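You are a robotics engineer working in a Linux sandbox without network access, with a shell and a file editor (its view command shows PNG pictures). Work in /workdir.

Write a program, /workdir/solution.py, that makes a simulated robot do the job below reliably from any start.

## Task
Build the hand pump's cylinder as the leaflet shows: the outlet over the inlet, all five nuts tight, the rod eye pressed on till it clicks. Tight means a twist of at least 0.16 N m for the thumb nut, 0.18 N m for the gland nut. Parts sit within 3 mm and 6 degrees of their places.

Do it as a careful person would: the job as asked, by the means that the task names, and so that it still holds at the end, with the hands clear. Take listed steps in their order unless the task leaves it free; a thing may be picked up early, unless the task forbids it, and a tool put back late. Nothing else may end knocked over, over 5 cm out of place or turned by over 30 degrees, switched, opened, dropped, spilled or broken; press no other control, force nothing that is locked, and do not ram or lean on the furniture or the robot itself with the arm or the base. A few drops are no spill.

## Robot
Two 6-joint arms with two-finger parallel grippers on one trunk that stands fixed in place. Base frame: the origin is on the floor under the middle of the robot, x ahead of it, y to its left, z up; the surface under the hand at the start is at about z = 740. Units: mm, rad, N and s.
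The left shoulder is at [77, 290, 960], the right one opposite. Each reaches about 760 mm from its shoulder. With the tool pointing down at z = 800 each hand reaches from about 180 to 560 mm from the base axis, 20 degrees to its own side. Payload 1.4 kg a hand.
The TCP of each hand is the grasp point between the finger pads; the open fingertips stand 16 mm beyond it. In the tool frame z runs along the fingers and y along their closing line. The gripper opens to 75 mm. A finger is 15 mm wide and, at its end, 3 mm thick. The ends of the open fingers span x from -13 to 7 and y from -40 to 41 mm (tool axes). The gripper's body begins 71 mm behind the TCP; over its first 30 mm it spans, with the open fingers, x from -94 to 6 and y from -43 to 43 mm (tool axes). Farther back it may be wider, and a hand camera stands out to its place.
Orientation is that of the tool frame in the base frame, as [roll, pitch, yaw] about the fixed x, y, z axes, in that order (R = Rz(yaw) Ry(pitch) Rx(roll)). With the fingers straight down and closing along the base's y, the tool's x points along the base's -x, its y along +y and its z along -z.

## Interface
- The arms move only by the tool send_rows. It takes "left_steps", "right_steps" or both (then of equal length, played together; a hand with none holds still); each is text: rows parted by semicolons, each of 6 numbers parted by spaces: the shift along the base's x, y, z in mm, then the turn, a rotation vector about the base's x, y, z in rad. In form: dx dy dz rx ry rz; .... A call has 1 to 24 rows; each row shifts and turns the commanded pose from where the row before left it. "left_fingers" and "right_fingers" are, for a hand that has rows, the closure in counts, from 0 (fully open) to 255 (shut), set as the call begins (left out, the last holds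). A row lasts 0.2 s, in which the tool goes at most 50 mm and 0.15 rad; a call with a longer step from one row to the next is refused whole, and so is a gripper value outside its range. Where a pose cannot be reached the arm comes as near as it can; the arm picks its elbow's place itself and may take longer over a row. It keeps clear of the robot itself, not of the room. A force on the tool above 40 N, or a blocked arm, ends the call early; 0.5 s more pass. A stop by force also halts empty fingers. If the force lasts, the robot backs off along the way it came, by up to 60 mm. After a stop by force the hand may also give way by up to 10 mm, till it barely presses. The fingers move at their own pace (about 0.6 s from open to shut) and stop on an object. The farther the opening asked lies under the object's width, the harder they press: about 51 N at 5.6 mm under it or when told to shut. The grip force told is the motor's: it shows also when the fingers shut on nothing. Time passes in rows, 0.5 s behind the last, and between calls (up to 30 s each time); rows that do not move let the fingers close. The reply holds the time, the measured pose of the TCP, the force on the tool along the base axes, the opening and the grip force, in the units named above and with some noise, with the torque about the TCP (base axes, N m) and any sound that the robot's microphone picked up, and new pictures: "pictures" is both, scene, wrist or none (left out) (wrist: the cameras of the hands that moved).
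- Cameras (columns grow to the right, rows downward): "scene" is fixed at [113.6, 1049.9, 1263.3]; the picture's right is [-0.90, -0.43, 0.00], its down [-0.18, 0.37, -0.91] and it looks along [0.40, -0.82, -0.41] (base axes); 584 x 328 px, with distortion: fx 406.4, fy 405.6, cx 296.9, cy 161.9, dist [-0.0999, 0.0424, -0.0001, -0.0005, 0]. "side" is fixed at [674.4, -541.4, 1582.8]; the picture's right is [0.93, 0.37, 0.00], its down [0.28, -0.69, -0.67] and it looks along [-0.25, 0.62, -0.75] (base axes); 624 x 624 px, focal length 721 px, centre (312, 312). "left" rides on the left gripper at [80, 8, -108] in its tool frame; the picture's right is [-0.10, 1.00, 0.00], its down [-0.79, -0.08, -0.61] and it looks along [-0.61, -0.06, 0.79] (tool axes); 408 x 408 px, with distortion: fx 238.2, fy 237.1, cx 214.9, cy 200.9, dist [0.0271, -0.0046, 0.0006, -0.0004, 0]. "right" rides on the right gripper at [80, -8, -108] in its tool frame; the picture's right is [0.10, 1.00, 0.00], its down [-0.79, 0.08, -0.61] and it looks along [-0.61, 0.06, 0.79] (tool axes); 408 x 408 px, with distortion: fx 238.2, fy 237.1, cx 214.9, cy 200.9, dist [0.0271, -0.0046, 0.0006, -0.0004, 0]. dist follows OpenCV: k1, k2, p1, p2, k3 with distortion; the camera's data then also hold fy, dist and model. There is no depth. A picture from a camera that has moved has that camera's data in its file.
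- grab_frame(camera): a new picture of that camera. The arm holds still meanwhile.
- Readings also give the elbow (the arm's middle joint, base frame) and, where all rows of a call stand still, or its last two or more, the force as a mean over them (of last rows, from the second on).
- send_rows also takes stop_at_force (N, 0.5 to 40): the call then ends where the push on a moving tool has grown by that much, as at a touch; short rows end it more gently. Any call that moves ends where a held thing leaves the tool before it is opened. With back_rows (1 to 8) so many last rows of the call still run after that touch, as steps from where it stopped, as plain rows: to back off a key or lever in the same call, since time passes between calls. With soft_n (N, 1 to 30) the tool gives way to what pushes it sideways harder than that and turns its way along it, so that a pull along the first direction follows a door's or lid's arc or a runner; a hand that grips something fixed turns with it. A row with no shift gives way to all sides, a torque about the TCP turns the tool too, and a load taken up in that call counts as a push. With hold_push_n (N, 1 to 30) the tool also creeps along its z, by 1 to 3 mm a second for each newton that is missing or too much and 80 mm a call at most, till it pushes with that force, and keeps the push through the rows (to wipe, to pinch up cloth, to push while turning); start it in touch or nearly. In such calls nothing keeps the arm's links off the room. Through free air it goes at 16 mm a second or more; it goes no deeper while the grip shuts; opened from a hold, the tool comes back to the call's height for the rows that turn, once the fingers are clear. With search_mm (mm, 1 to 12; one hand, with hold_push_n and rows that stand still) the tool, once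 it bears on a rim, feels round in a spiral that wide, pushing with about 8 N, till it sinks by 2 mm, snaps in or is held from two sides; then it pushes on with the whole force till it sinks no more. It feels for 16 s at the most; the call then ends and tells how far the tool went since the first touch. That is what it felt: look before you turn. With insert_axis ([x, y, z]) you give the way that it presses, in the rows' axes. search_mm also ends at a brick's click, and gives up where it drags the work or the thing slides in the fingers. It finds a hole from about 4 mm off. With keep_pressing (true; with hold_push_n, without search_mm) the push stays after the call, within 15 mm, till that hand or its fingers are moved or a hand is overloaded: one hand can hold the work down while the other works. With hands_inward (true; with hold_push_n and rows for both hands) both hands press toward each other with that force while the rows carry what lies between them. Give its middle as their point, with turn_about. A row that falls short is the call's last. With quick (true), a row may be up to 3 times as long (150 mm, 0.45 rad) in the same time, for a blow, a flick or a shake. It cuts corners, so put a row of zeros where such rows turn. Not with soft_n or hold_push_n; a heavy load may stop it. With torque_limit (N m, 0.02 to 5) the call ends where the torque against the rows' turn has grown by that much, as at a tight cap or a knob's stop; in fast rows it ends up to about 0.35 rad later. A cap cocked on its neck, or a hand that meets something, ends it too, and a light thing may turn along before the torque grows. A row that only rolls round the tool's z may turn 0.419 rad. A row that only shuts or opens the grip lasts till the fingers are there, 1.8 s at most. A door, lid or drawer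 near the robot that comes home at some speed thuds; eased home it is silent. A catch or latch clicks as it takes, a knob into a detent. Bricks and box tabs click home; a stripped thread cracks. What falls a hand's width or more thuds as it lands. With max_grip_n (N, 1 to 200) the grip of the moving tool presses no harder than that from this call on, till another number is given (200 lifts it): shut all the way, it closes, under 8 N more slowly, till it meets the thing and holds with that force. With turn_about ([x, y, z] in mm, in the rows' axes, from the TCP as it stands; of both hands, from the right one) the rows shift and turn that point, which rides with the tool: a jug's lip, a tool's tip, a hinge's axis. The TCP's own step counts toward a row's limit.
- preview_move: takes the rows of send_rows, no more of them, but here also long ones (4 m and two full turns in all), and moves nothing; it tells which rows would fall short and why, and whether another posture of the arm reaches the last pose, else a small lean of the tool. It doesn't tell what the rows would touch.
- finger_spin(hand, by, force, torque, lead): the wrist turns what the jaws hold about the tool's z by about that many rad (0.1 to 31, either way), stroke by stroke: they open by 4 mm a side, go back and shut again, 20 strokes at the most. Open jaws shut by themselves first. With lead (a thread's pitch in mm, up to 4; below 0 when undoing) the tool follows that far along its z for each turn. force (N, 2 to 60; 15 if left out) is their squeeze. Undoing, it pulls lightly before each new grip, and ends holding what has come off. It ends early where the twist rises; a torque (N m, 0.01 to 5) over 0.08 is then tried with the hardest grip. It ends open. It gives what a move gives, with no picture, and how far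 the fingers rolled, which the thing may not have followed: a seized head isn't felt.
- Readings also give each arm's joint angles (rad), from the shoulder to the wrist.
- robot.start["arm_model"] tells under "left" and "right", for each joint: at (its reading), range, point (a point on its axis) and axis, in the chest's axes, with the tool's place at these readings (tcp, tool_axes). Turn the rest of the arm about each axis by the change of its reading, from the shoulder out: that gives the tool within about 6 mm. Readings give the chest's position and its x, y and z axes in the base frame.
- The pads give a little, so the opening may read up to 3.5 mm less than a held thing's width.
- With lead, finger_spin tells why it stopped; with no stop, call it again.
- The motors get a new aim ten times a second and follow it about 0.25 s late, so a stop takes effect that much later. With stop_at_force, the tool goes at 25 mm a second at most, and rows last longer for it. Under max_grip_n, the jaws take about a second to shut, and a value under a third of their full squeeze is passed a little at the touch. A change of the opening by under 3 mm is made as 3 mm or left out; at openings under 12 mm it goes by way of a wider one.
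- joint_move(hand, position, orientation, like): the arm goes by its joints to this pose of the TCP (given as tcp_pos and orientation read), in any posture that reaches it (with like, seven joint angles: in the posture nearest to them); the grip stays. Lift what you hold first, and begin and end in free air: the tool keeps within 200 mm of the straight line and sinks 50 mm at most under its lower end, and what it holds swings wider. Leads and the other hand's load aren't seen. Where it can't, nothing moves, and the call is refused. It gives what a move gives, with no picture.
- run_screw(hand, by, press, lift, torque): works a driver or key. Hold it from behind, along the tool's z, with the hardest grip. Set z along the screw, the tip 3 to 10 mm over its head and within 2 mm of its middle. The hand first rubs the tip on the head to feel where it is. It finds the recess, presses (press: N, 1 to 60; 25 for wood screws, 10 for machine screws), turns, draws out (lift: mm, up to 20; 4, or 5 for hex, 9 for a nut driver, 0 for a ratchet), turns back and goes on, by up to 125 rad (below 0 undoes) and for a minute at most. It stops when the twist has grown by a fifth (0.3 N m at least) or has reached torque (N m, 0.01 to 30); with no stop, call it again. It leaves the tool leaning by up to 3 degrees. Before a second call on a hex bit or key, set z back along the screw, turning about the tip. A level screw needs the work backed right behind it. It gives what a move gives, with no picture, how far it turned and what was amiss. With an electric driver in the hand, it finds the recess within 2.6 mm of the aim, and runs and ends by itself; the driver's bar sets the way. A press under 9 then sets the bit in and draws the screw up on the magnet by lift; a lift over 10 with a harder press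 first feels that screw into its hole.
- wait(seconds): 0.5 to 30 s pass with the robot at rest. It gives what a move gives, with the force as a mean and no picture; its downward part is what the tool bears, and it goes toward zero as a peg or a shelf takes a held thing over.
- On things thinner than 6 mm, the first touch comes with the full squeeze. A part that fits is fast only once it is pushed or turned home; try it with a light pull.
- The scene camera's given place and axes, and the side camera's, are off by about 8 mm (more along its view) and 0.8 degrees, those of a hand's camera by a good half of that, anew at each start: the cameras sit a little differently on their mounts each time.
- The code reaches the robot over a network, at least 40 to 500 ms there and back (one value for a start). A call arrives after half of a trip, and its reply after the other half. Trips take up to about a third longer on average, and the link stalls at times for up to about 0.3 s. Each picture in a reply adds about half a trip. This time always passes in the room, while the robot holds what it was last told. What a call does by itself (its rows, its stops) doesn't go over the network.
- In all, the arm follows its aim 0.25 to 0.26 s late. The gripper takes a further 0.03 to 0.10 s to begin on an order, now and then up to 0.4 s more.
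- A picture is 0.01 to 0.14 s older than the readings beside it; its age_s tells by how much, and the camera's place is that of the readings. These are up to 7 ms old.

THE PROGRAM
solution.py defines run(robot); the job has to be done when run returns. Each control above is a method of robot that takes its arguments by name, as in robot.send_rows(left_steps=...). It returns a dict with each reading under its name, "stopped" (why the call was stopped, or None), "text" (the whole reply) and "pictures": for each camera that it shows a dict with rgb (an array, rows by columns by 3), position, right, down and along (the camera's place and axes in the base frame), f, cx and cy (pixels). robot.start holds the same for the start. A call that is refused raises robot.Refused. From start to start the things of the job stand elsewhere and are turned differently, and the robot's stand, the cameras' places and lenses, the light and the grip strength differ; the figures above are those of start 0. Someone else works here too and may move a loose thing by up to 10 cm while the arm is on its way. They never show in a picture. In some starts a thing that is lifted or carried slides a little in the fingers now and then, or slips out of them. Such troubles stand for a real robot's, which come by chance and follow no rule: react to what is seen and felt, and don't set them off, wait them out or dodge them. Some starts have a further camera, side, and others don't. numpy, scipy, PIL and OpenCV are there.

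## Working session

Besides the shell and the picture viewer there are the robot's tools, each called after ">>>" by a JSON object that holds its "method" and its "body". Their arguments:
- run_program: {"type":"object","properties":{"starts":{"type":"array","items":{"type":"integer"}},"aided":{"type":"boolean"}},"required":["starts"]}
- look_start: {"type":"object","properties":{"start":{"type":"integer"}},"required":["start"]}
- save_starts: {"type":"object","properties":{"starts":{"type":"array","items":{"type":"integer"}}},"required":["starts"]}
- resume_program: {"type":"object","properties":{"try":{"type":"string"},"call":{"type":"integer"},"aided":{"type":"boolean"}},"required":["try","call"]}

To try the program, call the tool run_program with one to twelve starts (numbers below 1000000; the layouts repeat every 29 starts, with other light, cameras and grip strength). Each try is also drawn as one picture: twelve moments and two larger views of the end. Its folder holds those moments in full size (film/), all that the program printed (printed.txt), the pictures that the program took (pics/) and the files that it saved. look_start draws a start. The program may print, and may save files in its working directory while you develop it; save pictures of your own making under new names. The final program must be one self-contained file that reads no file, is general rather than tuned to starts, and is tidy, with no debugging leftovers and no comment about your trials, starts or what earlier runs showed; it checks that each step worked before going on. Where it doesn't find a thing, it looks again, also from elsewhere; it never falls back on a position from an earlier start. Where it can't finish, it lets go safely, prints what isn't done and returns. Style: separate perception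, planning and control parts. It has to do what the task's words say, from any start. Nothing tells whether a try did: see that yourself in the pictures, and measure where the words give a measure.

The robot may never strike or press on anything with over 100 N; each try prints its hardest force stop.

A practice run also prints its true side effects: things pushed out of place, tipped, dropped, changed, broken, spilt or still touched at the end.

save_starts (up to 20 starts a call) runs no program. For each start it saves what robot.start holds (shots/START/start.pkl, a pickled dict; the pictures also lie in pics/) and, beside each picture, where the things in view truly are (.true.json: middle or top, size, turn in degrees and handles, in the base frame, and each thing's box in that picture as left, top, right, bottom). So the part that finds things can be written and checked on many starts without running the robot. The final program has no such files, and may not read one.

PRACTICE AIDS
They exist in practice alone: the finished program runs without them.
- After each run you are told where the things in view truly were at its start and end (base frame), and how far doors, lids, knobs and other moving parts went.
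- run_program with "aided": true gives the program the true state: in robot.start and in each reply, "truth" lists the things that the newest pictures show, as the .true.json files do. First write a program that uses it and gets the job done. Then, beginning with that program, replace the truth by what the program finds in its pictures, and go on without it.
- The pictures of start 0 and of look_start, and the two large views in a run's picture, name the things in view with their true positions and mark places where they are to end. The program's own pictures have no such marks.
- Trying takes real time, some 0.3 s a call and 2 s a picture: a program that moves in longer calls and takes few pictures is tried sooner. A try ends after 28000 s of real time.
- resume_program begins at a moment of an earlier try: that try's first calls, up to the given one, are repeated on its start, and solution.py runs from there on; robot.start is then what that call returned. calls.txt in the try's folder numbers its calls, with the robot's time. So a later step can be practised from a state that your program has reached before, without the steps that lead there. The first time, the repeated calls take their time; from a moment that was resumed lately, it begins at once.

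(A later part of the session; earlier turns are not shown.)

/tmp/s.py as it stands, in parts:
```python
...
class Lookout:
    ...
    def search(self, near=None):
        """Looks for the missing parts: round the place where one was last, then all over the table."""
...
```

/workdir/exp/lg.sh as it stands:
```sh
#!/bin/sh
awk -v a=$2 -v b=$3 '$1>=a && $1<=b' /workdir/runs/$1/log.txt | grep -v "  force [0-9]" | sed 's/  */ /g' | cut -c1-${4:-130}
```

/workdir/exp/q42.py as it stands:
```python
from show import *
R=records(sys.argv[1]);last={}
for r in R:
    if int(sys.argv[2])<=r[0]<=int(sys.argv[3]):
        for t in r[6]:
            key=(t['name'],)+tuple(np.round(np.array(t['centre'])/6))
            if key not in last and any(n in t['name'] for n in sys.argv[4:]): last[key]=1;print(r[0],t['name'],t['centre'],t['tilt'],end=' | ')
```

>>> {"method": "run_program", "body": {"starts": [50,52,53,54,57,58,59,60,64,65,66,68], "aided": true}}

```text
start 50: the program ran to its end; ended at 2650 s after 1032 calls; force stops 0; side effects: pump eye is still touched; picture: runs/044_start50/film.png
truly, at the start (base frame, mm): valve ball middle [320.0, -99.0, 749.0], turned -59.0 degrees; barrel seal middle [549.0, -70.0, 762.0], turned 47.0 degrees; clear barrel middle [261.0, -43.0, 797.0], turned -53.0 degrees; pump piston middle [261.0, 389.0, 821.0], turned -51.0 degrees; valve disc middle [613.0, -127.0, 762.0], turned 47.0 degrees; cylinder head middle [276.0, 232.0, 757.0], turned 166.0 degrees; gland seal middle [497.0, -104.0, 762.0], turned 47.0 degrees; rubber buffer middle [483.0, -342.0, 745.0], turned 116.0 degrees; thumb nut middle [417.0, -257.0, 747.0], turned 50.0 degrees; thumb nut middle [597.0, -309.0, 747.0], turned -178.0 degrees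; thumb nut middle [391.0, -178.0, 747.0], turned -102.0 degrees; thumb nut middle [456.0, -308.0, 747.0], turned -99.0 degrees; gland nut middle [488.0, 171.0, 748.0], turned -38.0 degrees; rod eye middle [521.0, -14.0, 749.0], turned -121.0 degrees; cylinder foot middle [408.0, 71.0, 824.0], turned -57.0 degrees; parts board middle [561.0, -160.0, 752.0], turned -43.0 degrees
truly, at the end (base frame, mm): valve ball middle [301.0, 98.0, 772.0], turned 125.0 degrees; barrel seal middle [302.0, 98.0, 765.0], turned 72.0 degrees; clear barrel middle [301.0, 99.0, 825.0], turned -52.0 degrees; pump piston middle [301.0, 99.0, 865.0], turned -91.0 degrees; valve disc middle [300.0, 99.0, 802.0], turned 75.0 degrees; cylinder head middle [307.0, 88.0, 895.0], turned -56.0 degrees; gland seal middle [300.0, 99.0, 915.0], turned 18.0 degrees; rubber buffer middle [300.0, 99.0, 926.0], turned 173.0 degrees; thumb nut middle [254.0, 108.0, 903.0], turned -2.0 degrees; thumb nut middle [292.0, 51.0, 903.0], turned -99.0 degrees; thumb nut middle [348.0, 89.0, 903.0], turned -112.0 degrees; thumb nut middle [311.0, 145.0, 903.0], turned -27.0 degrees; gland nut middle [300.0, 98.0, 913.0], turned -71.0 degrees; rod eye middle [300.0, 98.0, 954.0], turned 133.0 degrees; cylinder foot middle [308.0, 88.0, 824.0], turned -56.0 degrees; parts board middle [560.0, -160.0, 752.0], turned -43.0 degrees
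[780] the gland seal cannot be placed as it is held.
[1000] the lump is to be looked for where it was put.
survey@67 missing [], ball@99 z17, seal@141 z32 tilt6, barrel@174 z27, piston@200 z44, disc@242 z60, head@290 z137, nut@332 z162, r@379 z158, nut@418 z162, r@459 z157, nut@505 z162, r@542 z157, nut@574 z162, r@618 z157, t@775 z137, gseal@825 z174, gnut@847 z169, r@874 z165, t@923 z164, buffer@987 z181 t=2649.3 pics=455 real=8610 cpu=308 mem=395

start 52: the program ran to its end; ended at 2967 s after 1078 calls; force stops 0; side effects: pump eye is still touched; picture: runs/044_start52/film.png
truly, at the start (base frame, mm): valve ball middle [681.0, -149.0, 749.0], turned -3.0 degrees; barrel seal middle [518.0, -30.0, 762.0], turned 11.0 degrees; clear barrel middle [517.0, 518.0, 797.0], turned -35.0 degrees; pump piston middle [585.0, 321.0, 821.0], turned 58.0 degrees; valve disc middle [536.0, -113.0, 762.0], turned 11.0 degrees; cylinder head middle [398.0, 346.0, 757.0], turned 12.0 degrees; gland seal middle [457.0, -27.0, 762.0], turned 11.0 degrees; rubber buffer middle [721.0, -23.0, 745.0], turned 1.0 degrees; thumb nut middle [570.0, 214.0, 747.0], turned -57.0 degrees; thumb nut middle [384.0, 109.0, 747.0], turned -108.0 degrees; thumb nut middle [401.0, 163.0, 747.0], turned -151.0 degrees; thumb nut middle [423.0, 47.0, 747.0], turned -85.0 degrees; gland nut middle [552.0, -176.0, 760.0], turned -112.0 degrees; rod eye middle [645.0, -17.0, 749.0], turned -172.0 degrees; cylinder foot middle [482.0, 140.0, 824.0], turned -75.0 degrees; parts board middle [475.0, -110.0, 752.0], turned -79.0 degrees
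truly, at the end (base frame, mm): valve ball middle [384.0, 215.0, 772.0], turned 24.0 degrees; barrel seal middle [385.0, 214.0, 765.0], turned 35.0 degrees; clear barrel middle [384.0, 215.0, 825.0], turned -56.0 degrees; pump piston middle [384.0, 215.0, 865.0], turned 40.0 degrees; valve disc middle [384.0, 215.0, 802.0], turned -19.0 degrees; cylinder head middle [386.0, 202.0, 895.0], turned -83.0 degrees; gland seal middle [385.0, 214.0, 915.0], turned 12.0 degrees; rubber buffer middle [384.0, 215.0, 926.0], turned 61.0 degrees; thumb nut middle [355.0, 177.0, 903.0], turned -112.0 degrees; thumb nut middle [422.0, 184.0, 903.0], turned 101.0 degrees; thumb nut middle [347.0, 245.0, 903.0], turned -118.0 degrees; thumb nut middle [415.0, 252.0, 903.0], turned 149.0 degrees; gland nut middle [385.0, 215.0, 913.0], turned -71.0 degrees; rod eye middle [384.0, 215.0, 955.0], turned 161.0 degrees; cylinder foot middle [386.0, 202.0, 824.0], turned -84.0 degrees; parts board middle [475.0, -110.0, 752.0], turned -79.0 degrees
[920] the buffer is to be looked for where it was drawn.
[935] the buffer is to be looked for where it was drawn.
[1033] the lump is to be looked for where it was put.
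survey@80 missing [], ball@133 z20, seal@165 z32 tilt10, barrel@200 z27, piston@229 z44, disc@257 z60, head@285 z137, nut@310 z162, r@356 z157, nut@383 z162, r@420 z158, nut@436 z162, r@476 z158, nut@493 z162, r@530 z157, t@775 z137, gseal@810 z178, gnut@845 z169, r@866 z165, t@912 z164, buffer@1013 z181 t=2966.6 pics=475 real=8601 cpu=331 mem=402

start 53: the program ran to its end; ended at 2881 s after 1099 calls; force stops 0; side effects: none; picture: runs/044_start53/film.png
truly, at the start (base frame, mm): valve ball middle [460.0, -264.0, 761.0], turned 50.0 degrees; barrel seal middle [547.0, -173.0, 762.0], turned -15.0 degrees; clear barrel middle [543.0, 156.0, 797.0], turned -107.0 degrees; pump piston middle [592.0, 213.0, 821.0], turned -9.0 degrees; valve disc middle [527.0, -256.0, 762.0], turned -15.0 degrees; cylinder head middle [738.0, 188.0, 757.0], turned -121.0 degrees; gland seal middle [493.0, -143.0, 762.0], turned -15.0 degrees; rubber buffer middle [617.0, -80.0, 745.0], turned -12.0 degrees; thumb nut middle [493.0, -93.0, 747.0], turned 81.0 degrees; thumb nut middle [294.0, -299.0, 747.0], turned -32.0 degrees; thumb nut middle [498.0, -396.0, 747.0], turned 178.0 degrees; thumb nut middle [646.0, -148.0, 747.0], turned -14.0 degrees; gland nut middle [486.0, -334.0, 760.0], turned 168.0 degrees; rod eye middle [428.0, -373.0, 749.0], turned -68.0 degrees; parts board middle [473.0, -226.0, 752.0], turned -105.0 degrees; cylinder foot middle [552.0, -6.0, 824.0], turned -105.0 degrees
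truly, at the end (base frame, mm): valve ball middle [392.0, 158.0, 772.0], turned -60.0 degrees; barrel seal middle [391.0, 157.0, 765.0], turned 79.0 degrees; clear barrel middle [391.0, 158.0, 825.0], turned -91.0 degrees; pump piston middle [391.0, 158.0, 865.0], turned -18.0 degrees; valve disc middle [390.0, 159.0, 802.0], turned 41.0 degrees; cylinder head middle [389.0, 146.0, 895.0], turned -97.0 degrees; gland seal middle [391.0, 158.0, 915.0], turned 2.0 degrees; rubber buffer middle [390.0, 158.0, 926.0], turned 32.0 degrees; thumb nut middle [421.0, 120.0, 903.0], turned 22.0 degrees; thumb nut middle [429.0, 187.0, 903.0], turned -54.0 degrees; thumb nut middle [354.0, 128.0, 903.0], turned -82.0 degrees; thumb nut middle [362.0, 195.0, 903.0], turned 0.0 degrees; gland nut middle [391.0, 158.0, 913.0], turned -129.0 degrees; rod eye middle [391.0, 158.0, 953.0], turned -116.0 degrees; cylinder foot middle [390.0, 145.0, 824.0], turned -97.0 degrees; parts board middle [473.0, -226.0, 752.0], turned -105.0 degrees
[508] the thumb nut slipped out of the fingers.
survey@168 missing [], ball@198 z17, seal@249 z31 tilt12, barrel@290 z27, piston@328 z44, disc@371 z60, head@417 z137, nut@446 z162, r@490 z157, nut@552 z162, r@593 z157, nut@638 z162, r@675 z158, nut@712 z162, r@756 z157, t@884 z137, gseal@916 z175 tilt2, gnut@952 z169, r@973 z166, t@1029 z164, buffer@1066 z181, eye@1098 z197, END t=2880.8 pics=522 real=7186 cpu=393 mem=477

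start 54: the program ran to its end; ended at 2534 s after 1099 calls; force stops 0; side effects: none; picture: runs/044_start54/film.png
truly, at the start (base frame, mm): valve ball middle [600.0, -216.0, 749.0], turned -62.0 degrees; barrel seal middle [543.0, -133.0, 762.0], turned -10.0 degrees; clear barrel middle [577.0, 193.0, 797.0], turned 159.0 degrees; pump piston middle [691.0, 218.0, 821.0], turned -168.0 degrees; valve disc middle [530.0, -217.0, 762.0], turned -10.0 degrees; cylinder head middle [396.0, 229.0, 757.0], turned 76.0 degrees; gland seal middle [486.0, -107.0, 762.0], turned -10.0 degrees; rubber buffer middle [417.0, -14.0, 745.0], turned 168.0 degrees; thumb nut middle [615.0, -84.0, 747.0], turned 69.0 degrees; thumb nut middle [407.0, 67.0, 747.0], turned 46.0 degrees; thumb nut middle [470.0, -47.0, 747.0], turned 3.0 degrees; thumb nut middle [576.0, -312.0, 747.0], turned 94.0 degrees; gland nut middle [317.0, -232.0, 748.0], turned -111.0 degrees; rod eye middle [401.0, -89.0, 761.0], turned -102.0 degrees; cylinder foot middle [533.0, 34.0, 824.0], turned -100.0 degrees; parts board middle [473.0, -192.0, 752.0], turned -100.0 degrees
truly, at the end (base frame, mm): valve ball middle [394.0, 224.0, 772.0], turned 49.0 degrees; barrel seal middle [393.0, 224.0, 765.0], turned -28.0 degrees; clear barrel middle [392.0, 225.0, 825.0], turned 161.0 degrees; pump piston middle [392.0, 224.0, 865.0], turned -177.0 degrees; valve disc middle [392.0, 224.0, 802.0], turned 62.0 degrees; cylinder head middle [390.0, 212.0, 895.0], turned -101.0 degrees; gland seal middle [392.0, 223.0, 915.0], turned 52.0 degrees; rubber buffer middle [391.0, 224.0, 926.0], turned -137.0 degrees; thumb nut middle [432.0, 251.0, 903.0], turned 75.0 degrees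; thumb nut middle [420.0, 185.0, 903.0], turned 38.0 degrees; thumb nut middle [366.0, 264.0, 903.0], turned 18.0 degrees; thumb nut middle [353.0, 197.0, 903.0], turned 127.0 degrees; gland nut middle [392.0, 224.0, 913.0], turned -60.0 degrees; rod eye middle [392.0, 224.0, 953.0], turned -160.0 degrees; cylinder foot middle [391.0, 212.0, 824.0], turned -100.0 degrees; parts board middle [473.0, -193.0, 752.0], turned -100.0 degrees
[124] the barrel seal was not gripped.
[284] the piston does not go on.
survey@59 missing [], ball@114 z19, seal@165 z39, barrel@199 z27, piston@321 z44, disc@364 z60, head@396 z138, nut@415 z162, r@464 z157, nut@482 z162, r@526 z157, nut@560 z162, r@609 z157, nut@640 z162, r@685 z157, t@869 z137, gseal@911 z177, gnut@936 z169, r@960 z165, t@1007 z164, buffer@1046 z181, eye@1098 z197, END t=2534.2 pics=481 real=8373 cpu=346 mem=388

start 57: the program ran to its end; ended at 4167 s after 1228 calls; force stops 1, the hardest at 40 N; side effects: none; picture: runs/044_start57/film.png
truly, at the start (base frame, mm): valve ball middle [477.0, -220.0, 749.0], turned 165.0 degrees; barrel seal middle [534.0, 29.0, 762.0], turned 10.0 degrees; clear barrel middle [464.0, 362.0, 797.0], turned -130.0 degrees; pump piston middle [459.0, 456.0, 821.0], turned 171.0 degrees; valve disc middle [551.0, -55.0, 762.0], turned 10.0 degrees; cylinder head middle [293.0, 268.0, 757.0], turned -57.0 degrees; gland seal middle [473.0, 33.0, 762.0], turned 10.0 degrees; rubber buffer middle [421.0, -240.0, 745.0], turned -55.0 degrees; thumb nut middle [474.0, 88.0, 747.0], turned -120.0 degrees; thumb nut middle [451.0, -86.0, 759.0], turned 109.0 degrees; thumb nut middle [375.0, -185.0, 747.0], turned -19.0 degrees; thumb nut middle [625.0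, 28.0, 747.0], turned -179.0 degrees; gland nut middle [575.0, -198.0, 748.0], turned 125.0 degrees; rod eye middle [660.0, -14.0, 749.0], turned 93.0 degrees; cylinder foot middle [468.0, 182.0, 824.0], turned -80.0 degrees; parts board middle [489.0, -50.0, 752.0], turned -80.0 degrees
truly, at the end (base frame, mm): valve ball middle [352.0, 125.0, 772.0], turned -85.0 degrees; barrel seal middle [351.0, 125.0, 765.0], turned 39.0 degrees; clear barrel middle [353.0, 125.0, 825.0], turned 32.0 degrees; pump piston middle [353.0, 126.0, 865.0], turned 118.0 degrees; valve disc middle [353.0, 126.0, 802.0], turned 1.0 degrees; cylinder head middle [352.0, 113.0, 895.0], turned -92.0 degrees; gland seal middle [401.0, 139.0, 749.0], turned -91.0 degrees; rubber buffer middle [421.0, -240.0, 745.0], turned -55.0 degrees; thumb nut middle [317.0, 92.0, 903.0], turned 13.0 degrees; thumb nut middle [385.0, 90.0, 903.0], turned 120.0 degrees; thumb nut middle [319.0, 160.0, 903.0], turned -3.0 degrees; thumb nut middle [387.0, 158.0, 903.0], turned -71.0 degrees; gland nut middle [575.0, -198.0, 748.0], turned 125.0 degrees; rod eye middle [660.0, -14.0, 749.0], turned 93.0 degrees; cylinder foot middle [351.0, 113.0, 824.0], turned -92.0 degrees
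[112] the left arm was stopped on its way: stopped in row 8 (left hand): the held thing left the tool; the commanded pose is now the measured one.
[112] the barrel slipped out of the fingers.
[147] the barrel is not where it was.
[182] the barrel was not found.
[351] the thumb nut has turned in the fingers.
[353] the left arm was stopped on its way: stopped in row 18 (left hand): the held thing left the tool; the commanded pose is now the measured one.
[353] the thumb nut slipped out of the fingers.
[793] the gland seal is not where it was.
[1003] no gland seal was found.
[1094] no gland seal was found.
[1175] no gland seal was found.
survey@55 missing [], ball@87 z19, seal@105 z32 tilt12, barrel@255 z27, piston@278 z44, disc@309 z60, head@341 z137, nut@377 z162, r@418 z158, nut@438 z162, r@475 z157, nut@508 z162, r@545 z157, nut@592 z162, r@630 z157, t@792 z137 t=4167.2 pics=726 real=8605 cpu=988 mem=389

start 58: the program ran to its end; ended at 2346 s after 538 calls; force stops 0; side effects: pump ball on the floor; picture: runs/044_start58/film.png
truly, at the start (base frame, mm): valve ball middle [638.0, 112.0, 749.0], turned -70.0 degrees; barrel seal middle [531.0, -42.0, 762.0], turned 0.0 degrees; clear barrel middle [494.0, 402.0, 797.0], turned -146.0 degrees; pump piston middle [616.0, 47.0, 821.0], turned -174.0 degrees; valve disc middle [532.0, -127.0, 762.0], turned 0.0 degrees; cylinder head middle [338.0, 382.0, 757.0], turned 146.0 degrees; gland seal middle [471.0, -27.0, 762.0], turned 0.0 degrees; rubber buffer middle [706.0, -151.0, 745.0], turned 75.0 degrees; thumb nut middle [353.0, -60.0, 747.0], turned -4.0 degrees; thumb nut middle [345.0, -239.0, 747.0], turned -176.0 degrees; thumb nut middle [482.0, -219.0, 759.0], turned 160.0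 degrees; thumb nut middle [357.0, 100.0, 747.0], turned -175.0 degrees; gland nut middle [415.0, -265.0, 748.0], turned 58.0 degrees; rod eye middle [401.0, -175.0, 761.0], turned 140.0 degrees; cylinder foot middle [494.0, 121.0, 824.0], turned -90.0 degrees; parts board middle [472.0, -112.0, 752.0], turned -90.0 degrees
truly, at the end (base frame, mm): valve ball middle [962.0, -18.0, 9.0], turned -54.0 degrees; barrel seal middle [531.0, -42.0, 762.0], turned 0.0 degrees; clear barrel middle [494.0, 402.0, 797.0], turned -146.0 degrees; pump piston middle [616.0, 47.0, 821.0], turned -174.0 degrees; valve disc middle [532.0, -127.0, 762.0], turned 0.0 degrees; cylinder head middle [338.0, 382.0, 757.0], turned 146.0 degrees; gland seal middle [471.0, -27.0, 762.0], turned 0.0 degrees; rubber buffer middle [706.0, -151.0, 745.0], turned 75.0 degrees; thumb nut middle [353.0, -60.0, 747.0], turned -4.0 degrees; thumb nut middle [345.0, -239.0, 747.0], turned -176.0 degrees; thumb nut middle [482.0, -219.0, 759.0], turned 160.0 degrees; thumb nut middle [357.0, 100.0, 747.0], turned -175.0 degrees; gland nut middle [415.0, -265.0, 748.0], turned 58.0 degrees; rod eye middle [401.0, -175.0, 761.0], turned 140.0 degrees; parts board middle [472.0, -112.0, 752.0], turned -90.0 degrees; cylinder foot middle [375.0, 202.0, 824.0], turned -84.0 degrees
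[83] the ball was not gripped.
[305] no ball was found.
[376] no ball was found.
[454] no ball was found.
[538] no ball was found.
survey@62 missing [] t=2345.9 pics=406 real=2718 cpu=365 mem=392

start 59: the program ran to its end; ended at 2561 s after 1004 calls; force stops 0; side effects: none; picture: runs/044_start59/film.png
truly, at the start (base frame, mm): valve ball middle [265.0, -294.0, 749.0], turned 142.0 degrees; barrel seal middle [460.0, -147.0, 762.0], turned -34.0 degrees; clear barrel middle [649.0, 147.0, 797.0], turned -151.0 degrees; pump piston middle [715.0, 352.0, 821.0], turned 44.0 degrees; valve disc middle [414.0, -219.0, 762.0], turned -34.0 degrees; cylinder head middle [484.0, 187.0, 757.0], turned 26.0 degrees; gland seal middle [419.0, -101.0, 762.0], turned -34.0 degrees; rubber buffer middle [310.0, 1.0, 745.0], turned -111.0 degrees; thumb nut middle [321.0, -322.0, 747.0], turned -63.0 degrees; thumb nut middle [426.0, -360.0, 747.0], turned -167.0 degrees; thumb nut middle [526.0, -268.0, 747.0], turned -68.0 degrees; thumb nut middle [259.0, -118.0, 747.0], turned 68.0 degrees; gland nut middle [463.0, -289.0, 748.0], turned 33.0 degrees; rod eye middle [237.0, -180.0, 749.0], turned -42.0 degrees; parts board middle [373.0, -173.0, 752.0], turned -124.0 degrees; cylinder foot middle [520.0, 9.0, 824.0], turned -124.0 degrees
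truly, at the end (base frame, mm): valve ball middle [356.0, 92.0, 772.0], turned -151.0 degrees; barrel seal middle [357.0, 92.0, 765.0], turned -49.0 degrees; clear barrel middle [356.0, 93.0, 825.0], turned 167.0 degrees; pump piston middle [356.0, 94.0, 865.0], turned 9.0 degrees; valve disc middle [357.0, 94.0, 802.0], turned -12.0 degrees; cylinder head middle [346.0, 85.0, 895.0], turned -139.0 degrees; gland seal middle [356.0, 93.0, 915.0], turned -28.0 degrees; rubber buffer middle [355.0, 93.0, 926.0], turned -103.0 degrees; thumb nut middle [359.0, 141.0, 903.0], turned 23.0 degrees; thumb nut middle [308.0, 96.0, 903.0], turned -145.0 degrees; thumb nut middle [404.0, 89.0, 903.0], turned -28.0 degrees; thumb nut middle [353.0, 45.0, 903.0], turned 13.0 degrees; gland nut middle [356.0, 93.0, 913.0], turned 80.0 degrees; rod eye middle [356.0, 94.0, 953.0], turned -140.0 degrees; parts board middle [373.0, -173.0, 752.0], turned -124.0 degrees; cylinder foot middle [347.0, 84.0, 824.0], turned -139.0 degrees
[933] something is under the lump.
[937] something is under the lump.
[941] something is under the lump.
[946] the lump is to be looked for where it was put.
survey@53 missing [], ball@93 z21, seal@116 z18 tilt32, barrel@180 z27, piston@224 z44, disc@254 z60, head@279 z137, nut@297 z162, r@334 z157, nut@369 z162, r@409 z157, nut@444 z162, r@481 z158, nut@510 z162, r@547 z158, t@756 z137, gseal@791 z178 tilt2, gnut@826 z169, r@847 z166, t@897 z164, buffer@921 z181, eye@1003 z197, END t=2560.8 pics=443 real=8444 cpu=316 mem=387

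start 60: the program ran to its end; ended at 2493 s after 1061 calls; force stops 0; side effects: none; picture: runs/044_start60/film.png
truly, at the start (base frame, mm): valve ball middle [389.0, 28.0, 749.0], turned -73.0 degrees; barrel seal middle [576.0, 97.0, 762.0], turned 14.0 degrees; clear barrel middle [526.0, 435.0, 797.0], turned 45.0 degrees; pump piston middle [312.0, 577.0, 821.0], turned 157.0 degrees; valve disc middle [599.0, 15.0, 762.0], turned 14.0 degrees; cylinder head middle [384.0, 369.0, 757.0], turned 112.0 degrees; gland seal middle [515.0, 98.0, 762.0], turned 14.0 degrees; rubber buffer middle [372.0, 254.0, 745.0], turned 19.0 degrees; thumb nut middle [658.0, -38.0, 751.0], turned -120.0 degrees; thumb nut middle [407.0, 280.0, 747.0], turned -78.0 degrees; thumb nut middle [360.0, 169.0, 747.0], turned -33.0 degrees; thumb nut middle [437.0, 47.0, 759.0], turned -131.0 degrees; gland nut middle [433.0, 121.0, 755.0], turned -155.0 degrees; rod eye middle [625.0, -103.0, 749.0], turned -74.0 degrees; cylinder foot middle [501.0, 246.0, 824.0], turned -76.0 degrees; pump leaflet middle [707.0, 582.0, 873.0], turned -77.0 degrees
truly, at the end (base frame, mm): valve ball middle [386.0, 359.0, 772.0], turned -36.0 degrees; barrel seal middle [385.0, 359.0, 765.0], turned 49.0 degrees; clear barrel middle [384.0, 359.0, 825.0], turned 52.0 degrees; pump piston middle [384.0, 360.0, 865.0], turned 128.0 degrees; valve disc middle [384.0, 361.0, 802.0], turned 65.0 degrees; cylinder head middle [388.0, 348.0, 895.0], turned -74.0 degrees; gland seal middle [384.0, 360.0, 915.0], turned 67.0 degrees; rubber buffer middle [384.0, 359.0, 926.0], turned 177.0 degrees; thumb nut middle [362.0, 317.0, 903.0], turned -28.0 degrees; thumb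 nut middle [342.0, 382.0, 903.0], turned 0.0 degrees; thumb nut middle [427.0, 337.0, 903.0], turned -52.0 degrees; thumb nut middle [407.0, 402.0, 903.0], turned -84.0 degrees; gland nut middle [384.0, 360.0, 913.0], turned -107.0 degrees; rod eye middle [384.0, 360.0, 953.0], turned 87.0 degrees; cylinder foot middle [388.0, 347.0, 824.0], turned -73.0 degrees
[289] the thumb nut is not between the fingers.
[450] the thumb nut is to be looked for where it was put.
[757] the left arm was stopped on its way: stopped in row 6 (left hand): the held thing left the tool; the commanded pose is now the measured one.
[757] the gland nut slipped out of the fingers.
[781] the gland nut slipped out of the fingers.
[1007] the lump slipped out of the fingers.
survey@54 missing [], ball@109 z18, seal@126 z31 tilt10, barrel@160 z27, piston@192 z44, disc@217 z60, head@245 z137, nut@267 z162, r@322 z157, nut@338 z162, r@375 z157, nut@401 z162, r@438 z157, nut@483 z162, r@532 z156, t@703 z137, gseal@750 z174, gnut@848 z169, r@869 z165, t@903 z164, buffer@973 z181, eye@1060 z197, END t=2492.6 pics=486 real=7756 cpu=358 mem=386

start 64: the program ran to its end; ended at 2191 s after 944 calls; force stops 0; side effects: none; picture: runs/044_start64/film.png
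truly, at the start (base frame, mm): valve ball middle [373.0, 29.0, 749.0], turned -102.0 degrees; barrel seal middle [504.0, -62.0, 762.0], turned 2.0 degrees; clear barrel middle [629.0, 257.0, 797.0], turned -173.0 degrees; pump piston middle [488.0, 346.0, 821.0], turned 130.0 degrees; valve disc middle [509.0, -147.0, 762.0], turned 2.0 degrees; cylinder head middle [337.0, 305.0, 757.0], turned 124.0 degrees; gland seal middle [444.0, -49.0, 762.0], turned 2.0 degrees; rubber buffer middle [425.0, 97.0, 745.0], turned -88.0 degrees; thumb nut middle [562.0, 225.0, 747.0], turned -157.0 degrees; thumb nut middle [632.0, 68.0, 747.0], turned -33.0 degrees; thumb nut middle [418.0, 146.0, 747.0], turned -157.0 degrees; thumb nut middle [338.0, 117.0, 747.0], turned 176.0 degrees; gland nut middle [409.0, 192.0, 748.0], turned 75.0 degrees; rod eye middle [645.0, -82.0, 749.0], turned 178.0 degrees; cylinder foot middle [510.0, 119.0, 824.0], turned -83.0 degrees; parts board middle [449.0, -134.0, 752.0], turned -88.0 degrees
truly, at the end (base frame, mm): valve ball middle [343.0, 365.0, 772.0], turned -140.0 degrees; barrel seal middle [344.0, 366.0, 765.0], turned 26.0 degrees; clear barrel middle [343.0, 365.0, 825.0], turned -167.0 degrees; pump piston middle [342.0, 365.0, 865.0], turned 134.0 degrees; valve disc middle [342.0, 365.0, 802.0], turned 49.0 degrees; cylinder head middle [343.0, 352.0, 895.0], turned -89.0 degrees; gland seal middle [342.0, 365.0, 915.0], turned 88.0 degrees; rubber buffer middle [342.0, 365.0, 926.0], turned 8.0 degrees; thumb nut middle [377.0, 400.0, 903.0], turned -145.0 degrees; thumb nut middle [310.0, 330.0, 903.0], turned -23.0 degrees; thumb nut middle [309.0, 398.0, 903.0], turned -18.0 degrees; thumb nut middle [378.0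, 332.0, 903.0], turned 176.0 degrees; gland nut middle [343.0, 365.0, 913.0], turned 31.0 degrees; rod eye middle [342.0, 365.0, 953.0], turned -103.0 degrees; cylinder foot middle [344.0, 352.0, 824.0], turned -89.0 degrees; parts board middle [449.0, -133.0, 752.0], turned -88.0 degrees
[69] no clear path for the left arm.
[69] no clear path for the left arm.
[902] the lump is to be looked for where it was put.
survey@58 missing [], ball@118 z19, seal@145 z34, barrel@177 z27 tilt3, piston@231 z44, disc@253 z60, head@290 z137, nut@306 z162, r@359 z157, nut@378 z162, r@419 z157, nut@439 z162, r@484 z157, nut@502 z162, r@539 z158, t@741 z137, gseal@772 z177 tilt2, gnut@794 z169, r@811 z166, t@867 z164, buffer@886 z181, eye@943 z197, END t=2190.8 pics=410 real=7765 cpu=382 mem=395

start 65: the program ran to its end; ended at 2204 s after 900 calls; force stops 0; side effects: none; picture: runs/044_start65/film.png
truly, at the start (base frame, mm): valve ball middle [360.0, -228.0, 749.0], turned 23.0 degrees; barrel seal middle [553.0, -122.0, 762.0], turned 4.0 degrees; clear barrel middle [575.0, 338.0, 797.0], turned 5.0 degrees; pump piston middle [577.0, 243.0, 821.0], turned -27.0 degrees; valve disc middle [561.0, -207.0, 762.0], turned 4.0 degrees; cylinder head middle [345.0, 225.0, 757.0], turned -111.0 degrees; gland seal middle [492.0, -112.0, 762.0], turned 4.0 degrees; rubber buffer middle [420.0, -163.0, 757.0], turned 24.0 degrees; thumb nut middle [419.0, 1.0, 747.0], turned -37.0 degrees; thumb nut middle [676.0, -147.0, 747.0], turned 52.0 degrees; thumb nut middle [380.0, -100.0, 747.0], turned -177.0 degrees; thumb nut middle [631.0, -334.0, 747.0], turned 11.0 degrees; gland nut middle [517.0, -61.0, 748.0], turned -9.0 degrees; rod eye middle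 [370.0, -149.0, 749.0], turned 0.0 degrees; parts board middle [500.0, -197.0, 752.0], turned -86.0 degrees; cylinder foot middle [502.0, 37.0, 824.0], turned -86.0 degrees
truly, at the end (base frame, mm): valve ball middle [357.0, 157.0, 772.0], turned -51.0 degrees; barrel seal middle [358.0, 157.0, 765.0], turned 108.0 degrees; clear barrel middle [356.0, 158.0, 825.0], turned 7.0 degrees; pump piston middle [356.0, 158.0, 865.0], turned -44.0 degrees; valve disc middle [356.0, 158.0, 802.0], turned 69.0 degrees; cylinder head middle [357.0, 146.0, 895.0], turned -87.0 degrees; gland seal middle [356.0, 158.0, 915.0], turned 27.0 degrees; rubber buffer middle [355.0, 158.0, 926.0], turned 52.0 degrees; thumb nut middle [393.0, 125.0, 903.0], turned -87.0 degrees; thumb nut middle [389.0, 193.0, 903.0], turned 100.0 degrees; thumb nut middle [321.0, 189.0, 903.0], turned -177.0 degrees; thumb nut middle [325.0, 122.0, 903.0], turned 70.0 degrees; gland nut middle [356.0, 158.0, 913.0], turned -12.0 degrees; rod eye middle [356.0, 158.0, 953.0], turned 169.0 degrees; cylinder foot middle [358.0, 145.0, 824.0], turned -87.0 degrees; parts board middle [501.0, -196.0, 752.0], turned -86.0 degrees
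survey@55 missing [], ball@95 z22, seal@137 z35, barrel@184 z27, piston@209 z44, disc@252 z60, head@305 z137, nut@330 z162, r@379 z156, nut@395 z162, r@436 z157, nut@478 z162, r@519 z157, nut@552 z162, r@593 z157, t@694 z137, gseal@738 z174, gnut@758 z169, r@782 z165, t@831 z164, buffer@852 z181, eye@899 z197, END t=2203.8 pics=396 real=6056 cpu=299 mem=389

start 66: the program ran to its end; ended at 2471 s after 1068 calls; force stops 0; side effects: none; picture: runs/044_start66/film.png
truly, at the start (base frame, mm): valve ball middle [338.0, 38.0, 749.0], turned 146.0 degrees; barrel seal middle [515.0, -46.0, 762.0], turned -2.0 degrees; clear barrel middle [423.0, 320.0, 797.0], turned 148.0 degrees; pump piston middle [267.0, 297.0, 821.0], turned -71.0 degrees; valve disc middle [514.0, -131.0, 762.0], turned -2.0 degrees; cylinder head middle [350.0, 436.0, 757.0], turned 160.0 degrees; gland seal middle [455.0, -29.0, 762.0], turned -2.0 degrees; rubber buffer middle [713.0, -111.0, 745.0], turned 78.0 degrees; thumb nut middle [428.0, 17.0, 747.0], turned -21.0 degrees; thumb nut middle [602.0, 35.0, 747.0], turned -10.0 degrees; thumb nut middle [334.0, 120.0, 747.0], turned 74.0 degrees; thumb nut middle [534.0, 17.0, 747.0], turned 137.0 degrees; gland nut middle [321.0, 178.0, 748.0], turned -31.0 degrees; rod eye middle [379.0, 1.0, 761.0], turned -21.0 degrees; cylinder foot middle [474.0, 157.0, 824.0], turned -76.0 degrees; parts board middle [454.0, -114.0, 752.0], turned -92.0 degrees
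truly, at the end (base frame, mm): valve ball middle [373.0, 213.0, 772.0], turned 163.0 degrees; barrel seal middle [374.0, 214.0, 765.0], turned 46.0 degrees; clear barrel middle [373.0, 214.0, 825.0], turned 143.0 degrees; pump piston middle [374.0, 214.0, 865.0], turned -60.0 degrees; valve disc middle [374.0, 215.0, 802.0], turned 57.0 degrees; cylinder head middle [377.0, 201.0, 895.0], turned -74.0 degrees; gland seal middle [374.0, 214.0, 915.0], turned 12.0 degrees; rubber buffer middle [373.0, 214.0, 926.0], turned 123.0 degrees; thumb nut middle [331.0, 236.0, 903.0], turned 61.0 degrees; thumb nut middle [351.0, 171.0, 903.0], turned -16.0 degrees; thumb nut middle [416.0, 190.0, 903.0], turned -92.0 degrees; thumb nut middle [396.0, 255.0, 903.0], turned -172.0 degrees; gland nut middle [373.0, 213.0, 913.0], turned 47.0 degrees; rod eye middle [374.0, 214.0, 953.0], turned -102.0 degrees; cylinder foot middle [377.0, 201.0, 824.0], turned -73.0 degrees; parts board middle [454.0, -114.0, 752.0], turned -92.0 degrees
[72] the left arm was stopped on its way: out of reach.
[328] the head does not go down.
[331] the head is not yet home.
survey@68 missing [], ball@121 z19, seal@156 z33 tilt9, barrel@193 z27, piston@219 z44, disc@259 z60, head@371 z137, nut@387 z162, r@433 z157, nut@451 z162, r@487 z158, nut@516 z162, r@556 z157, nut@585 z162, r@621 z158, t@855 z137, gseal@886 z176 tilt2, gnut@905 z169, r@926 z165, t@982 z164, buffer@1019 z181, eye@1066 z197, END t=2471.4 pics=479 real=7481 cpu=346 mem=394

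start 68: the program ran to its end; ended at 2717 s after 1070 calls; force stops 0; side effects: none; picture: runs/044_start68/film.png
truly, at the start (base frame, mm): valve ball middle [547.0, -299.0, 749.0], turned -67.0 degrees; barrel seal middle [480.0, -292.0, 762.0], turned -10.0 degrees; clear barrel middle [575.0, 63.0, 797.0], turned 24.0 degrees; pump piston middle [549.0, 181.0, 821.0], turned 107.0 degrees; valve disc middle [466.0, -376.0, 762.0], turned -10.0 degrees; cylinder head middle [312.0, -57.0, 757.0], turned 148.0 degrees; gland seal middle [423.0, -266.0, 762.0], turned -10.0 degrees; rubber buffer middle [324.0, -162.0, 745.0], turned -14.0 degrees; thumb nut middle [421.0, 24.0, 747.0], turned 90.0 degrees; thumb nut middle [549.0, -48.0, 747.0], turned 179.0 degrees; thumb nut middle [281.0, -441.0, 747.0], turned 18.0 degrees; thumb nut middle [276.0, -339.0, 747.0], turned 146.0 degrees; gland nut middle [609.0, -195.0, 748.0], turned 140.0 degrees; rod eye middle [526.0, -433.0, 749.0], turned -9.0 degrees; parts board middle [410.0, -350.0, 752.0], turned -100.0 degrees; cylinder foot middle [472.0, -125.0, 824.0], turned -100.0 degrees
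truly, at the end (base frame, mm): valve ball middle [341.0, 142.0, 772.0], turned -32.0 degrees; barrel seal middle [342.0, 141.0, 765.0], turned 66.0 degrees; clear barrel middle [341.0, 141.0, 825.0], turned 8.0 degrees; pump piston middle [341.0, 142.0, 865.0], turned 90.0 degrees; valve disc middle [341.0, 142.0, 802.0], turned 53.0 degrees; cylinder head middle [335.0, 131.0, 895.0], turned -117.0 degrees; gland seal middle [340.0, 142.0, 915.0], turned 76.0 degrees; rubber buffer middle [340.0, 142.0, 926.0], turned 22.0 degrees; thumb nut middle [356.0, 95.0, 903.0], turned 65.0 degrees; thumb nut middle [327.0, 187.0, 903.0], turned 52.0 degrees; thumb nut middle [296.0, 126.0, 903.0], turned 36.0 degrees; thumb nut middle [387.0, 156.0, 903.0], turned 82.0 degrees; gland nut middle [341.0, 142.0, 913.0], turned -178.0 degrees; rod eye middle [341.0, 142.0, 953.0], turned 174.0 degrees; parts board middle [410.0, -350.0, 752.0], turned -101.0 degrees; cylinder foot middle [336.0, 130.0, 824.0], turned -117.0 degrees
[217] the barrel does not go down.
[417] the thumb nut is not where it was.
survey@57 missing [], ball@134 z18, seal@167 z23 tilt25, barrel@252 z27, piston@284 z44, disc@322 z60, head@352 z137, nut@368 z162, r@416 z158, nut@449 z162, r@490 z157, nut@524 z162, r@581 z157, nut@613 z162, r@654 z157, t@844 z137, gseal@892 z174, gnut@932 z169, r@960 z165, t@1006 z164, buffer@1024 z181, eye@1069 z197, END t=2717.1 pics=463 real=8326 cpu=322 mem=388
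```

```bash
cd /workdir/exp && export OMP_NUM_THREADS=1 && ./lg.sh 044_start58 62 95 130 | grep -v have; python q42.py 044_start58 0 110 ball; python show.py 044_start58 64:ball:60 72:ball:60 78:ball:60 81:ball:60
```

```text
 62 spot [ 482. -220. 752.] [('thumb nut', (0.63), 0)]
 62 ===== 0 fit ('ball',) 290.2
 62 site [370. 204. 740.] []
 64 hover foot ((0.77), (1.3), 431)
 66 miss [-0.41 -0.49 1.81] 0
 67 width 5.3
 69 tow [ 22.35 -10.37 2.34 -0.03 -0.08 -0.01] [6.2, -4.2, -6.3] 5.3
 70 tow [-0.65 3.82 1.86 -0.03 -0.07 -0. ] [6.6, -2.5, -6.6] 5.7
 75 foot 0.44 [-1.25 1.1 0.2 0. 0. -0.04]
 75 move ball left [ 6.15 30. 0.14] from [638.81 114.01 745.68] 0 to None
 76 hover ball ((0.7), (8.8), 23)
 79 miss [-0.69 -0.11 1.54] 0
 80 [80] stopped in row 1 (left hand): the held thing left the tool; the commanded pose is now the measured one
 80 width 0.0
 82 [82] heard: thud, thud
 83 [83] heard: thud, thud
 83 !! the ball was not gripped.
 93 spot [480. -8. 752.] [('gland nut', (0.12), 83), ('gland nut', (0.12), 171)]
2 valve ball [638.0, 112.0, 749.0] 0 | 84 valve ball [962.0, -18.0, 9.0] 76 | 
```

View /workdir/v/a.png

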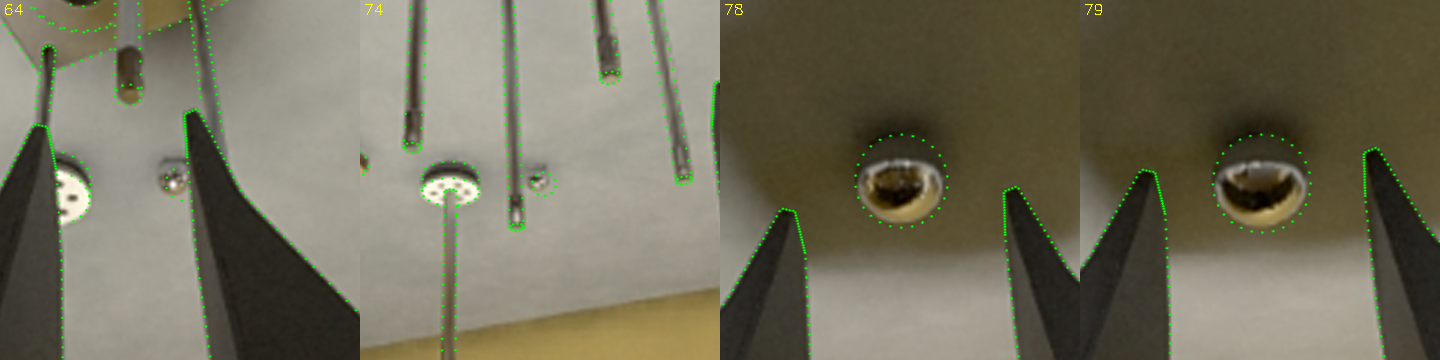

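```bash
cd /workdir/exp && export OMP_NUM_THREADS=1 && grep -h " move " ../runs/04[0-4]_*/log.txt | grep -v "seal\|disc" | python -c "
import sys,re
for l in sys.stdin:
    m=re.search(r'move (.*?) (left|right).* from \[(.*?)\] (\d+)',l);z=float(m.group(3).split()[2])
    if int(m.group(4))<3 and min(abs(z-740),abs(z-752))>1: print(l[:5],m.group(1),m.group(3))
"; ./lg.sh 044_start57 105 135 130 | grep -v miss; ./lg.sh 044_start57 792 1003 150 | grep -v "miss\|stroke" | head -40; python q42.py 044_start57 0 1100 "gland seal" "clear barrel"; grep "force" ../runs/044_start57/log.txt | grep -v "  force" | cut -c1-220
```

```text
1037  lump  707.54 -161.24  743.  
 815  thumb nut 333.22  11.49 737.52
  81  lump  238.08 -179.5   746.  
 191  ball 371.13  26.84 744.67
 241  ball 613.37  97.87 743.18
  75  ball 638.81 114.01 745.68
 921  lump  238.14 -180.64  746.  
 105 released ((0.82), (1.4), 95) [ 0.33 -0.15 38.59]
 105 ===== 2 fit ('barrel',) 391.3
 105 move barrel left [ 3.19 20. 0.07] from [463.3 365.31 739.82] 0 to None
 106 hover barrel ((0.64), (0.1), 201)
 109 width 52.4
 110 held ((0.65), (0.3), 218) [ 0.09 0.43 -0.19 -0. 0. 0. ] 52.4
 111 [111] heard: thud | stopped in row 8 (left hand): the held thing left the tool; the commanded pose is now the measured one
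 112 surprise [ -5. 21. -13. -13. -11. -10.] [0.3, 0.0, -0.1]
 112 !! the left arm was stopped on its way: stopped in row 8 (left hand): the held thing left the tool; the commanded pose is now
 112 !! the barrel slipped out of the fingers.
 117 large barrel 0.07 [426. 134. 740.]
 119 fallen barrel 0.11 [429.01 44.72 778.7 ] [(0.14817607438007696)]
 119 fallen barrel 0.08 [522.97 1.33 778.7 ] []
 119 fallen barrel 0.07 [211.95 71.04 766.7 ] []
 792 ===== 15 fit ('gland seal',) 2235.2
 792 move gland seal left [ 2.83 10. 0.56] from [471.6 35.3 759.98] 0 to None
 793 hover gland seal ((0.33), (3.1), 57)
 793 !! the gland seal is not where it was.
 805 spot [514. 14. 752.] [('gland nut', (0.26), 89), ('thumb nut', (0.06), 2)]
 809 spot [548. -56. 752.] [('thumb nut', (0.28), 93), ('thumb nut', (0.33), 0)]
 811 spot [544. 18. 752.] [('gland nut', (0.19), 92), ('gland nut', (0.18), 93)]
 812 spot [470. 34. 752.] [('gland nut', (0.06), 82), ('thumb nut', (0.1), 4)]
 813 spot [556. 50. 752.] [('thumb nut', (0.24), 87)]
 813 spot [508. 38. 752.] [('thumb nut', (0.2), 178)]
 814 spot [ 562. -122. 752.] [(None, 0.0, False)]
 816 spot [372. 74. 752.] [('gland nut', (0.34), 87)]
 817 spot [412. 126. 752.] [('gland nut', (0.35), 88)]
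 817 spot [436. 64. 752.] [('gland nut', (0.28), 80)]
 818 spot [500. 204. 752.] [('gland nut', (0.08), 94)]
 821 spot [700. 192. 752.] [('gland nut', (0.13), 164)]
 824 spot [ 460. -162. 752.] [('gland nut', (0.29), 122)]
 824 spot [ 480. -158. 752.] [('gland nut', (0.27), 121)]
 824 spot [ 470. -104. 752.] [(None, 0.0, False)]
 826 spot [624. -6. 752.] [('gland nut', (0.12), 100)]
 827 spot [510. 184. 752.] [('gland nut', (0.09), 8)]
 829 spot [422. -14. 752.] [('thumb nut', (0.14), 102)]
 830 spot [464. -58. 752.] [('thumb nut', (0.07), 4)]
 830 spot [466. -78. 752.] [('thumb nut', (0.07), 7)]
 830 spot [498. 154. 752.] [('gland nut', (0.04), 7)]
 833 spot [676. 6. 752.] [('eye', (0.58), 88)]
 835 spot [ 424. -170. 752.] [('gland nut', (0.21), 91)]
 837 spot [ 622. -382. 752.] [('gland nut', (0.04), 2)]
 841 spot [676. 244. 752.] [('gland nut', (0.23), 96)]
 843 spot [376. 18. 752.] [('gland nut', (0.18), 121)]
 843 spot [384. -30. 752.] [('gland nut', (0.26), 120)]
 846 spot [ 602. -202. 752.] [('gland nut', (0.23), 168)]
 847 spot [430. -40. 752.] [('thumb nut', (0.12), 12)]
 847 spot [ 598. -176. 752.] [('gland nut', (0.19), 81)]
 847 spot [460. -14. 752.] [(None, 0.0, False)]
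 849 spot [ 396. -102. 752.] [('thumb nut', (0.1), 1)]
 852 surprise [ 1. 14. -27. 11. 3. -0.] [-1.9, 1.2, -0.9]
 878 spot [546. -56. 752.] [('thumb nut', (0.16), 177), ('thumb nut', (0.22), 2)]
 883 spot [470. 34. 752.] [('gland nut', (0.06), 6), ('thumb nut', (0.23), 169)]
 889 spot [542. 44. 752.] [('thumb nut', (0.24), 90), ('gland nut', (0.37), 91)]
2 clear barrel [464.0, 362.0, 797.0] 0 | 2 gland seal [473.0, 33.0, 762.0] 0 | 110 clear barrel [463.0, 359.0, 827.0] 1 | 111 clear barrel [426.0, 103.0, 773.0] 83 | 111 gland seal [441.0, 63.0, 765.0] 132 | 214 clear barrel [423.0, 103.0, 800.0] 84 | 214 gland seal [435.0, 63.0, 790.0] 138 | 215 clear barrel [430.0, -28.0, 835.0] 5 | 215 gland seal [401.0, 139.0, 749.0] 90 | 219 clear barrel [434.0, -26.0, 809.0] 0 | 224 clear barrel [431.0, -26.0, 838.0] 1 | 225 clear barrel [351.0, 126.0, 980.0] 1 | 226 clear barrel [350.0, 123.0, 875.0] 0 | 229 clear barrel [350.0, 126.0, 845.0] 0 | 232 clear barrel [354.0, 123.0, 846.0] 1 | 235 clear barrel [353.0, 125.0, 847.0] 0 | 236 clear barrel [354.0, 125.0, 843.0] 1 | 243 clear barrel [352.0, 125.0, 836.0] 0 | 245 clear barrel [352.0, 125.0, 831.0] 0 | 269 clear barrel [350.0, 127.0, 826.0] 3 |   91 [91] stopped in row 1 (left hand): the force on the tool passed its limit at 40 N (the readings are from after the stop); the commanded pose is now the measured one
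```

```bash
cd /workdir/exp && export OMP_NUM_THREADS=1 && ./lg.sh 044_start57 87 96 170; sed -n '89,94p' ../runs/044_start57/calls.txt | cut -c1-220; ./lg.sh 044_start54 114 150 150; ./lg.sh 044_start64 58 75 150 | grep -v have;  ./lg.sh 044_start66 68 80 250 | grep -v have
```

```text
 87 sits None [ 0. 0. 23.]
 87 ===== 1 fit ('barrel seal',) 342.9
 87 move barrel seal left [ 5.08 20. 0.44] from [533.6 31.42 760.41] 0 to None
 88 hover barrel seal ((0.91), (0.4), 174)
 90 miss [-0.61 0.48 1.85] 0
 91 [91] stopped in row 1 (left hand): the force on the tool passed its limit at 40 N (the readings are from after the stop); the commanded pose is now the measured one
 92 width 4.0
 93 held ((0.83), (12.9), 168) [-2.67 0.38 -0.23 -0. 0. -0.01] 4.0
89 357.6 s send_rows
90 359.6 s send_rows
91 361.7 s send_rows
92 362.6 s joint_move
93 364.6 s send_rows
94 369.0 s send_rows
 114 sits None [ 0. 0. 23.]
 114 ===== 1 fit ('barrel seal',) 409.3
 114 move barrel seal right [ 6.87 20. 0.44] from [ 541.66 -126.06 760.41] 0 to [358. 12. 740.]
 116 hover barrel seal ((0.89), (0.2), 163)
 118 miss [-1.66 0.93 2.29] 0
 121 miss [-1.07 -0.56 2.02] 0
 122 width 0.0
 124 !! the barrel seal was not gripped.
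 129 spot [ 558. -106. 752.] [('barrel seal', (0.57), 0)]
 129 move barrel seal right [7.1 0. 0.72] from [ 540. -125.71 760.51] 0 to [358. 12. 740.]
 131 hover barrel seal ((0.79), (1.4), 143)
 133 miss [-2.16 1.21 1.02] 0
 136 miss [ 0.44 -0.88 1.13] 0
 137 width 5.3
 138 held ((0.79), (2.9), 148) [ 0.12 0.44 0.01 0. 0.01 -0. ] 5.3
 141 put [ 0.08 0.57 0.57 0. 0. -0. ]
 143 move barrel seal left [ 4.21 10. 0.72] from [358.26 12.66 740.02] 0 to None
 145 hover barrel seal ((0.95), (0.3), 142)
 147 miss [-0.38 -1.08 0.43] 0
 149 width 5.0
 150 held ((0.88), (9.0), 135) [-2.15 0.48 -0.41 0. -0. -0.01] 5.0
 58 spot [646. -84. 752.] [('thumb nut', (0.38), 85), ('eye', (0.64), 90)]
 58 ===== 0 fit ('ball',) 253.3
 58 site [346. 378. 740.] ['gland nut', 'thumb nut', 'head']
 58 move gland nut left [2.29 0. 0.41] from [410.05 191.2 739.99] 0 to [370. 564. 740.]
 60 hover gland nut ((0.66), (0.3), 76)
 62 miss [-0.56 0.55 0.03] 0
 63 width 28.9
 64 held ((0.73), (3.0), 79) [-0.32 -0.06 -0.11 0. 0.01 -0. ] 28.9
 67 put [-1.03 0.03 0.91 0. 0. 0. ]
 69 site [346. 378. 740.] ['thumb nut', 'head']
 69 move thumb nut left [ 2.44 -10. 0.52] from [418.71 145.19 739.92] 0 to [334. 60. 740.]
 69 !! no clear path for the left arm.
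 69 site [346. 378. 740.] ['thumb nut', 'head']
 69 move thumb nut left [ 2.44 -10. 0.52] from [418.71 145.19 739.92] 0 to [334. 60. 740.]
 69 !! no clear path for the left arm.
 69 site [346. 378. 740.] ['thumb nut', 'head']
 69 move thumb nut left [ 2.44 -10. 0.52] from [418.71 145.19 739.92] 0 to [334. 60. 740.]
 71 hover thumb nut ((0.92), (0.0), 55)
 73 miss [-0.75 0.6 -0.55] 0
 74 width 21.5
 75 held ((0.84), (0.3), 51) [ 0.36 0.07 0.16 -0. 0. -0. ] 21.5
 68 spot [338. 36. 752.] [('ball', (0.51), 1)]
 68 spot [376. 12. 752.] [('eye', (0.59), 88)]
 68 ===== 0 fit ('ball',) 293.2
 68 site [376. 210. 740.] ['gland nut']
 68 move gland nut left [2.24 0. 0.38] from [322.23 177.43 739.97] 0 to [310. 72. 740.]
 70 [70] left hand out of reach, approached as far as the arm can: row 2 (row 2: joint 4 at its end (1 is at the shoulder); short by 4.0 mm and 0.035 rad)
 72 surprise [ -7. -10. -6. 5. 7. 4.] [-0.7, 1.2, -0.1]
 72 !! the left arm was stopped on its way: out of reach.
 72 site [376. 210. 740.] ['gland nut']
 72 move gland nut left [2.25 0. 0.4 ] from [322.25 177.43 739.97] 0 to [310. 72. 740.]
 73 hover gland nut ((0.61), (4.4), 77)
 75 miss [-0.99 -0.4 1.64] 0
 76 width 28.7
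 77 held ((0.6), (5.1), 78) [-0.07 -0.1 -0.15 -0. 0.02 -0. ] 28.7
 80 put [-0.72 1.44 -0.08 0. 0. 0.01]
```

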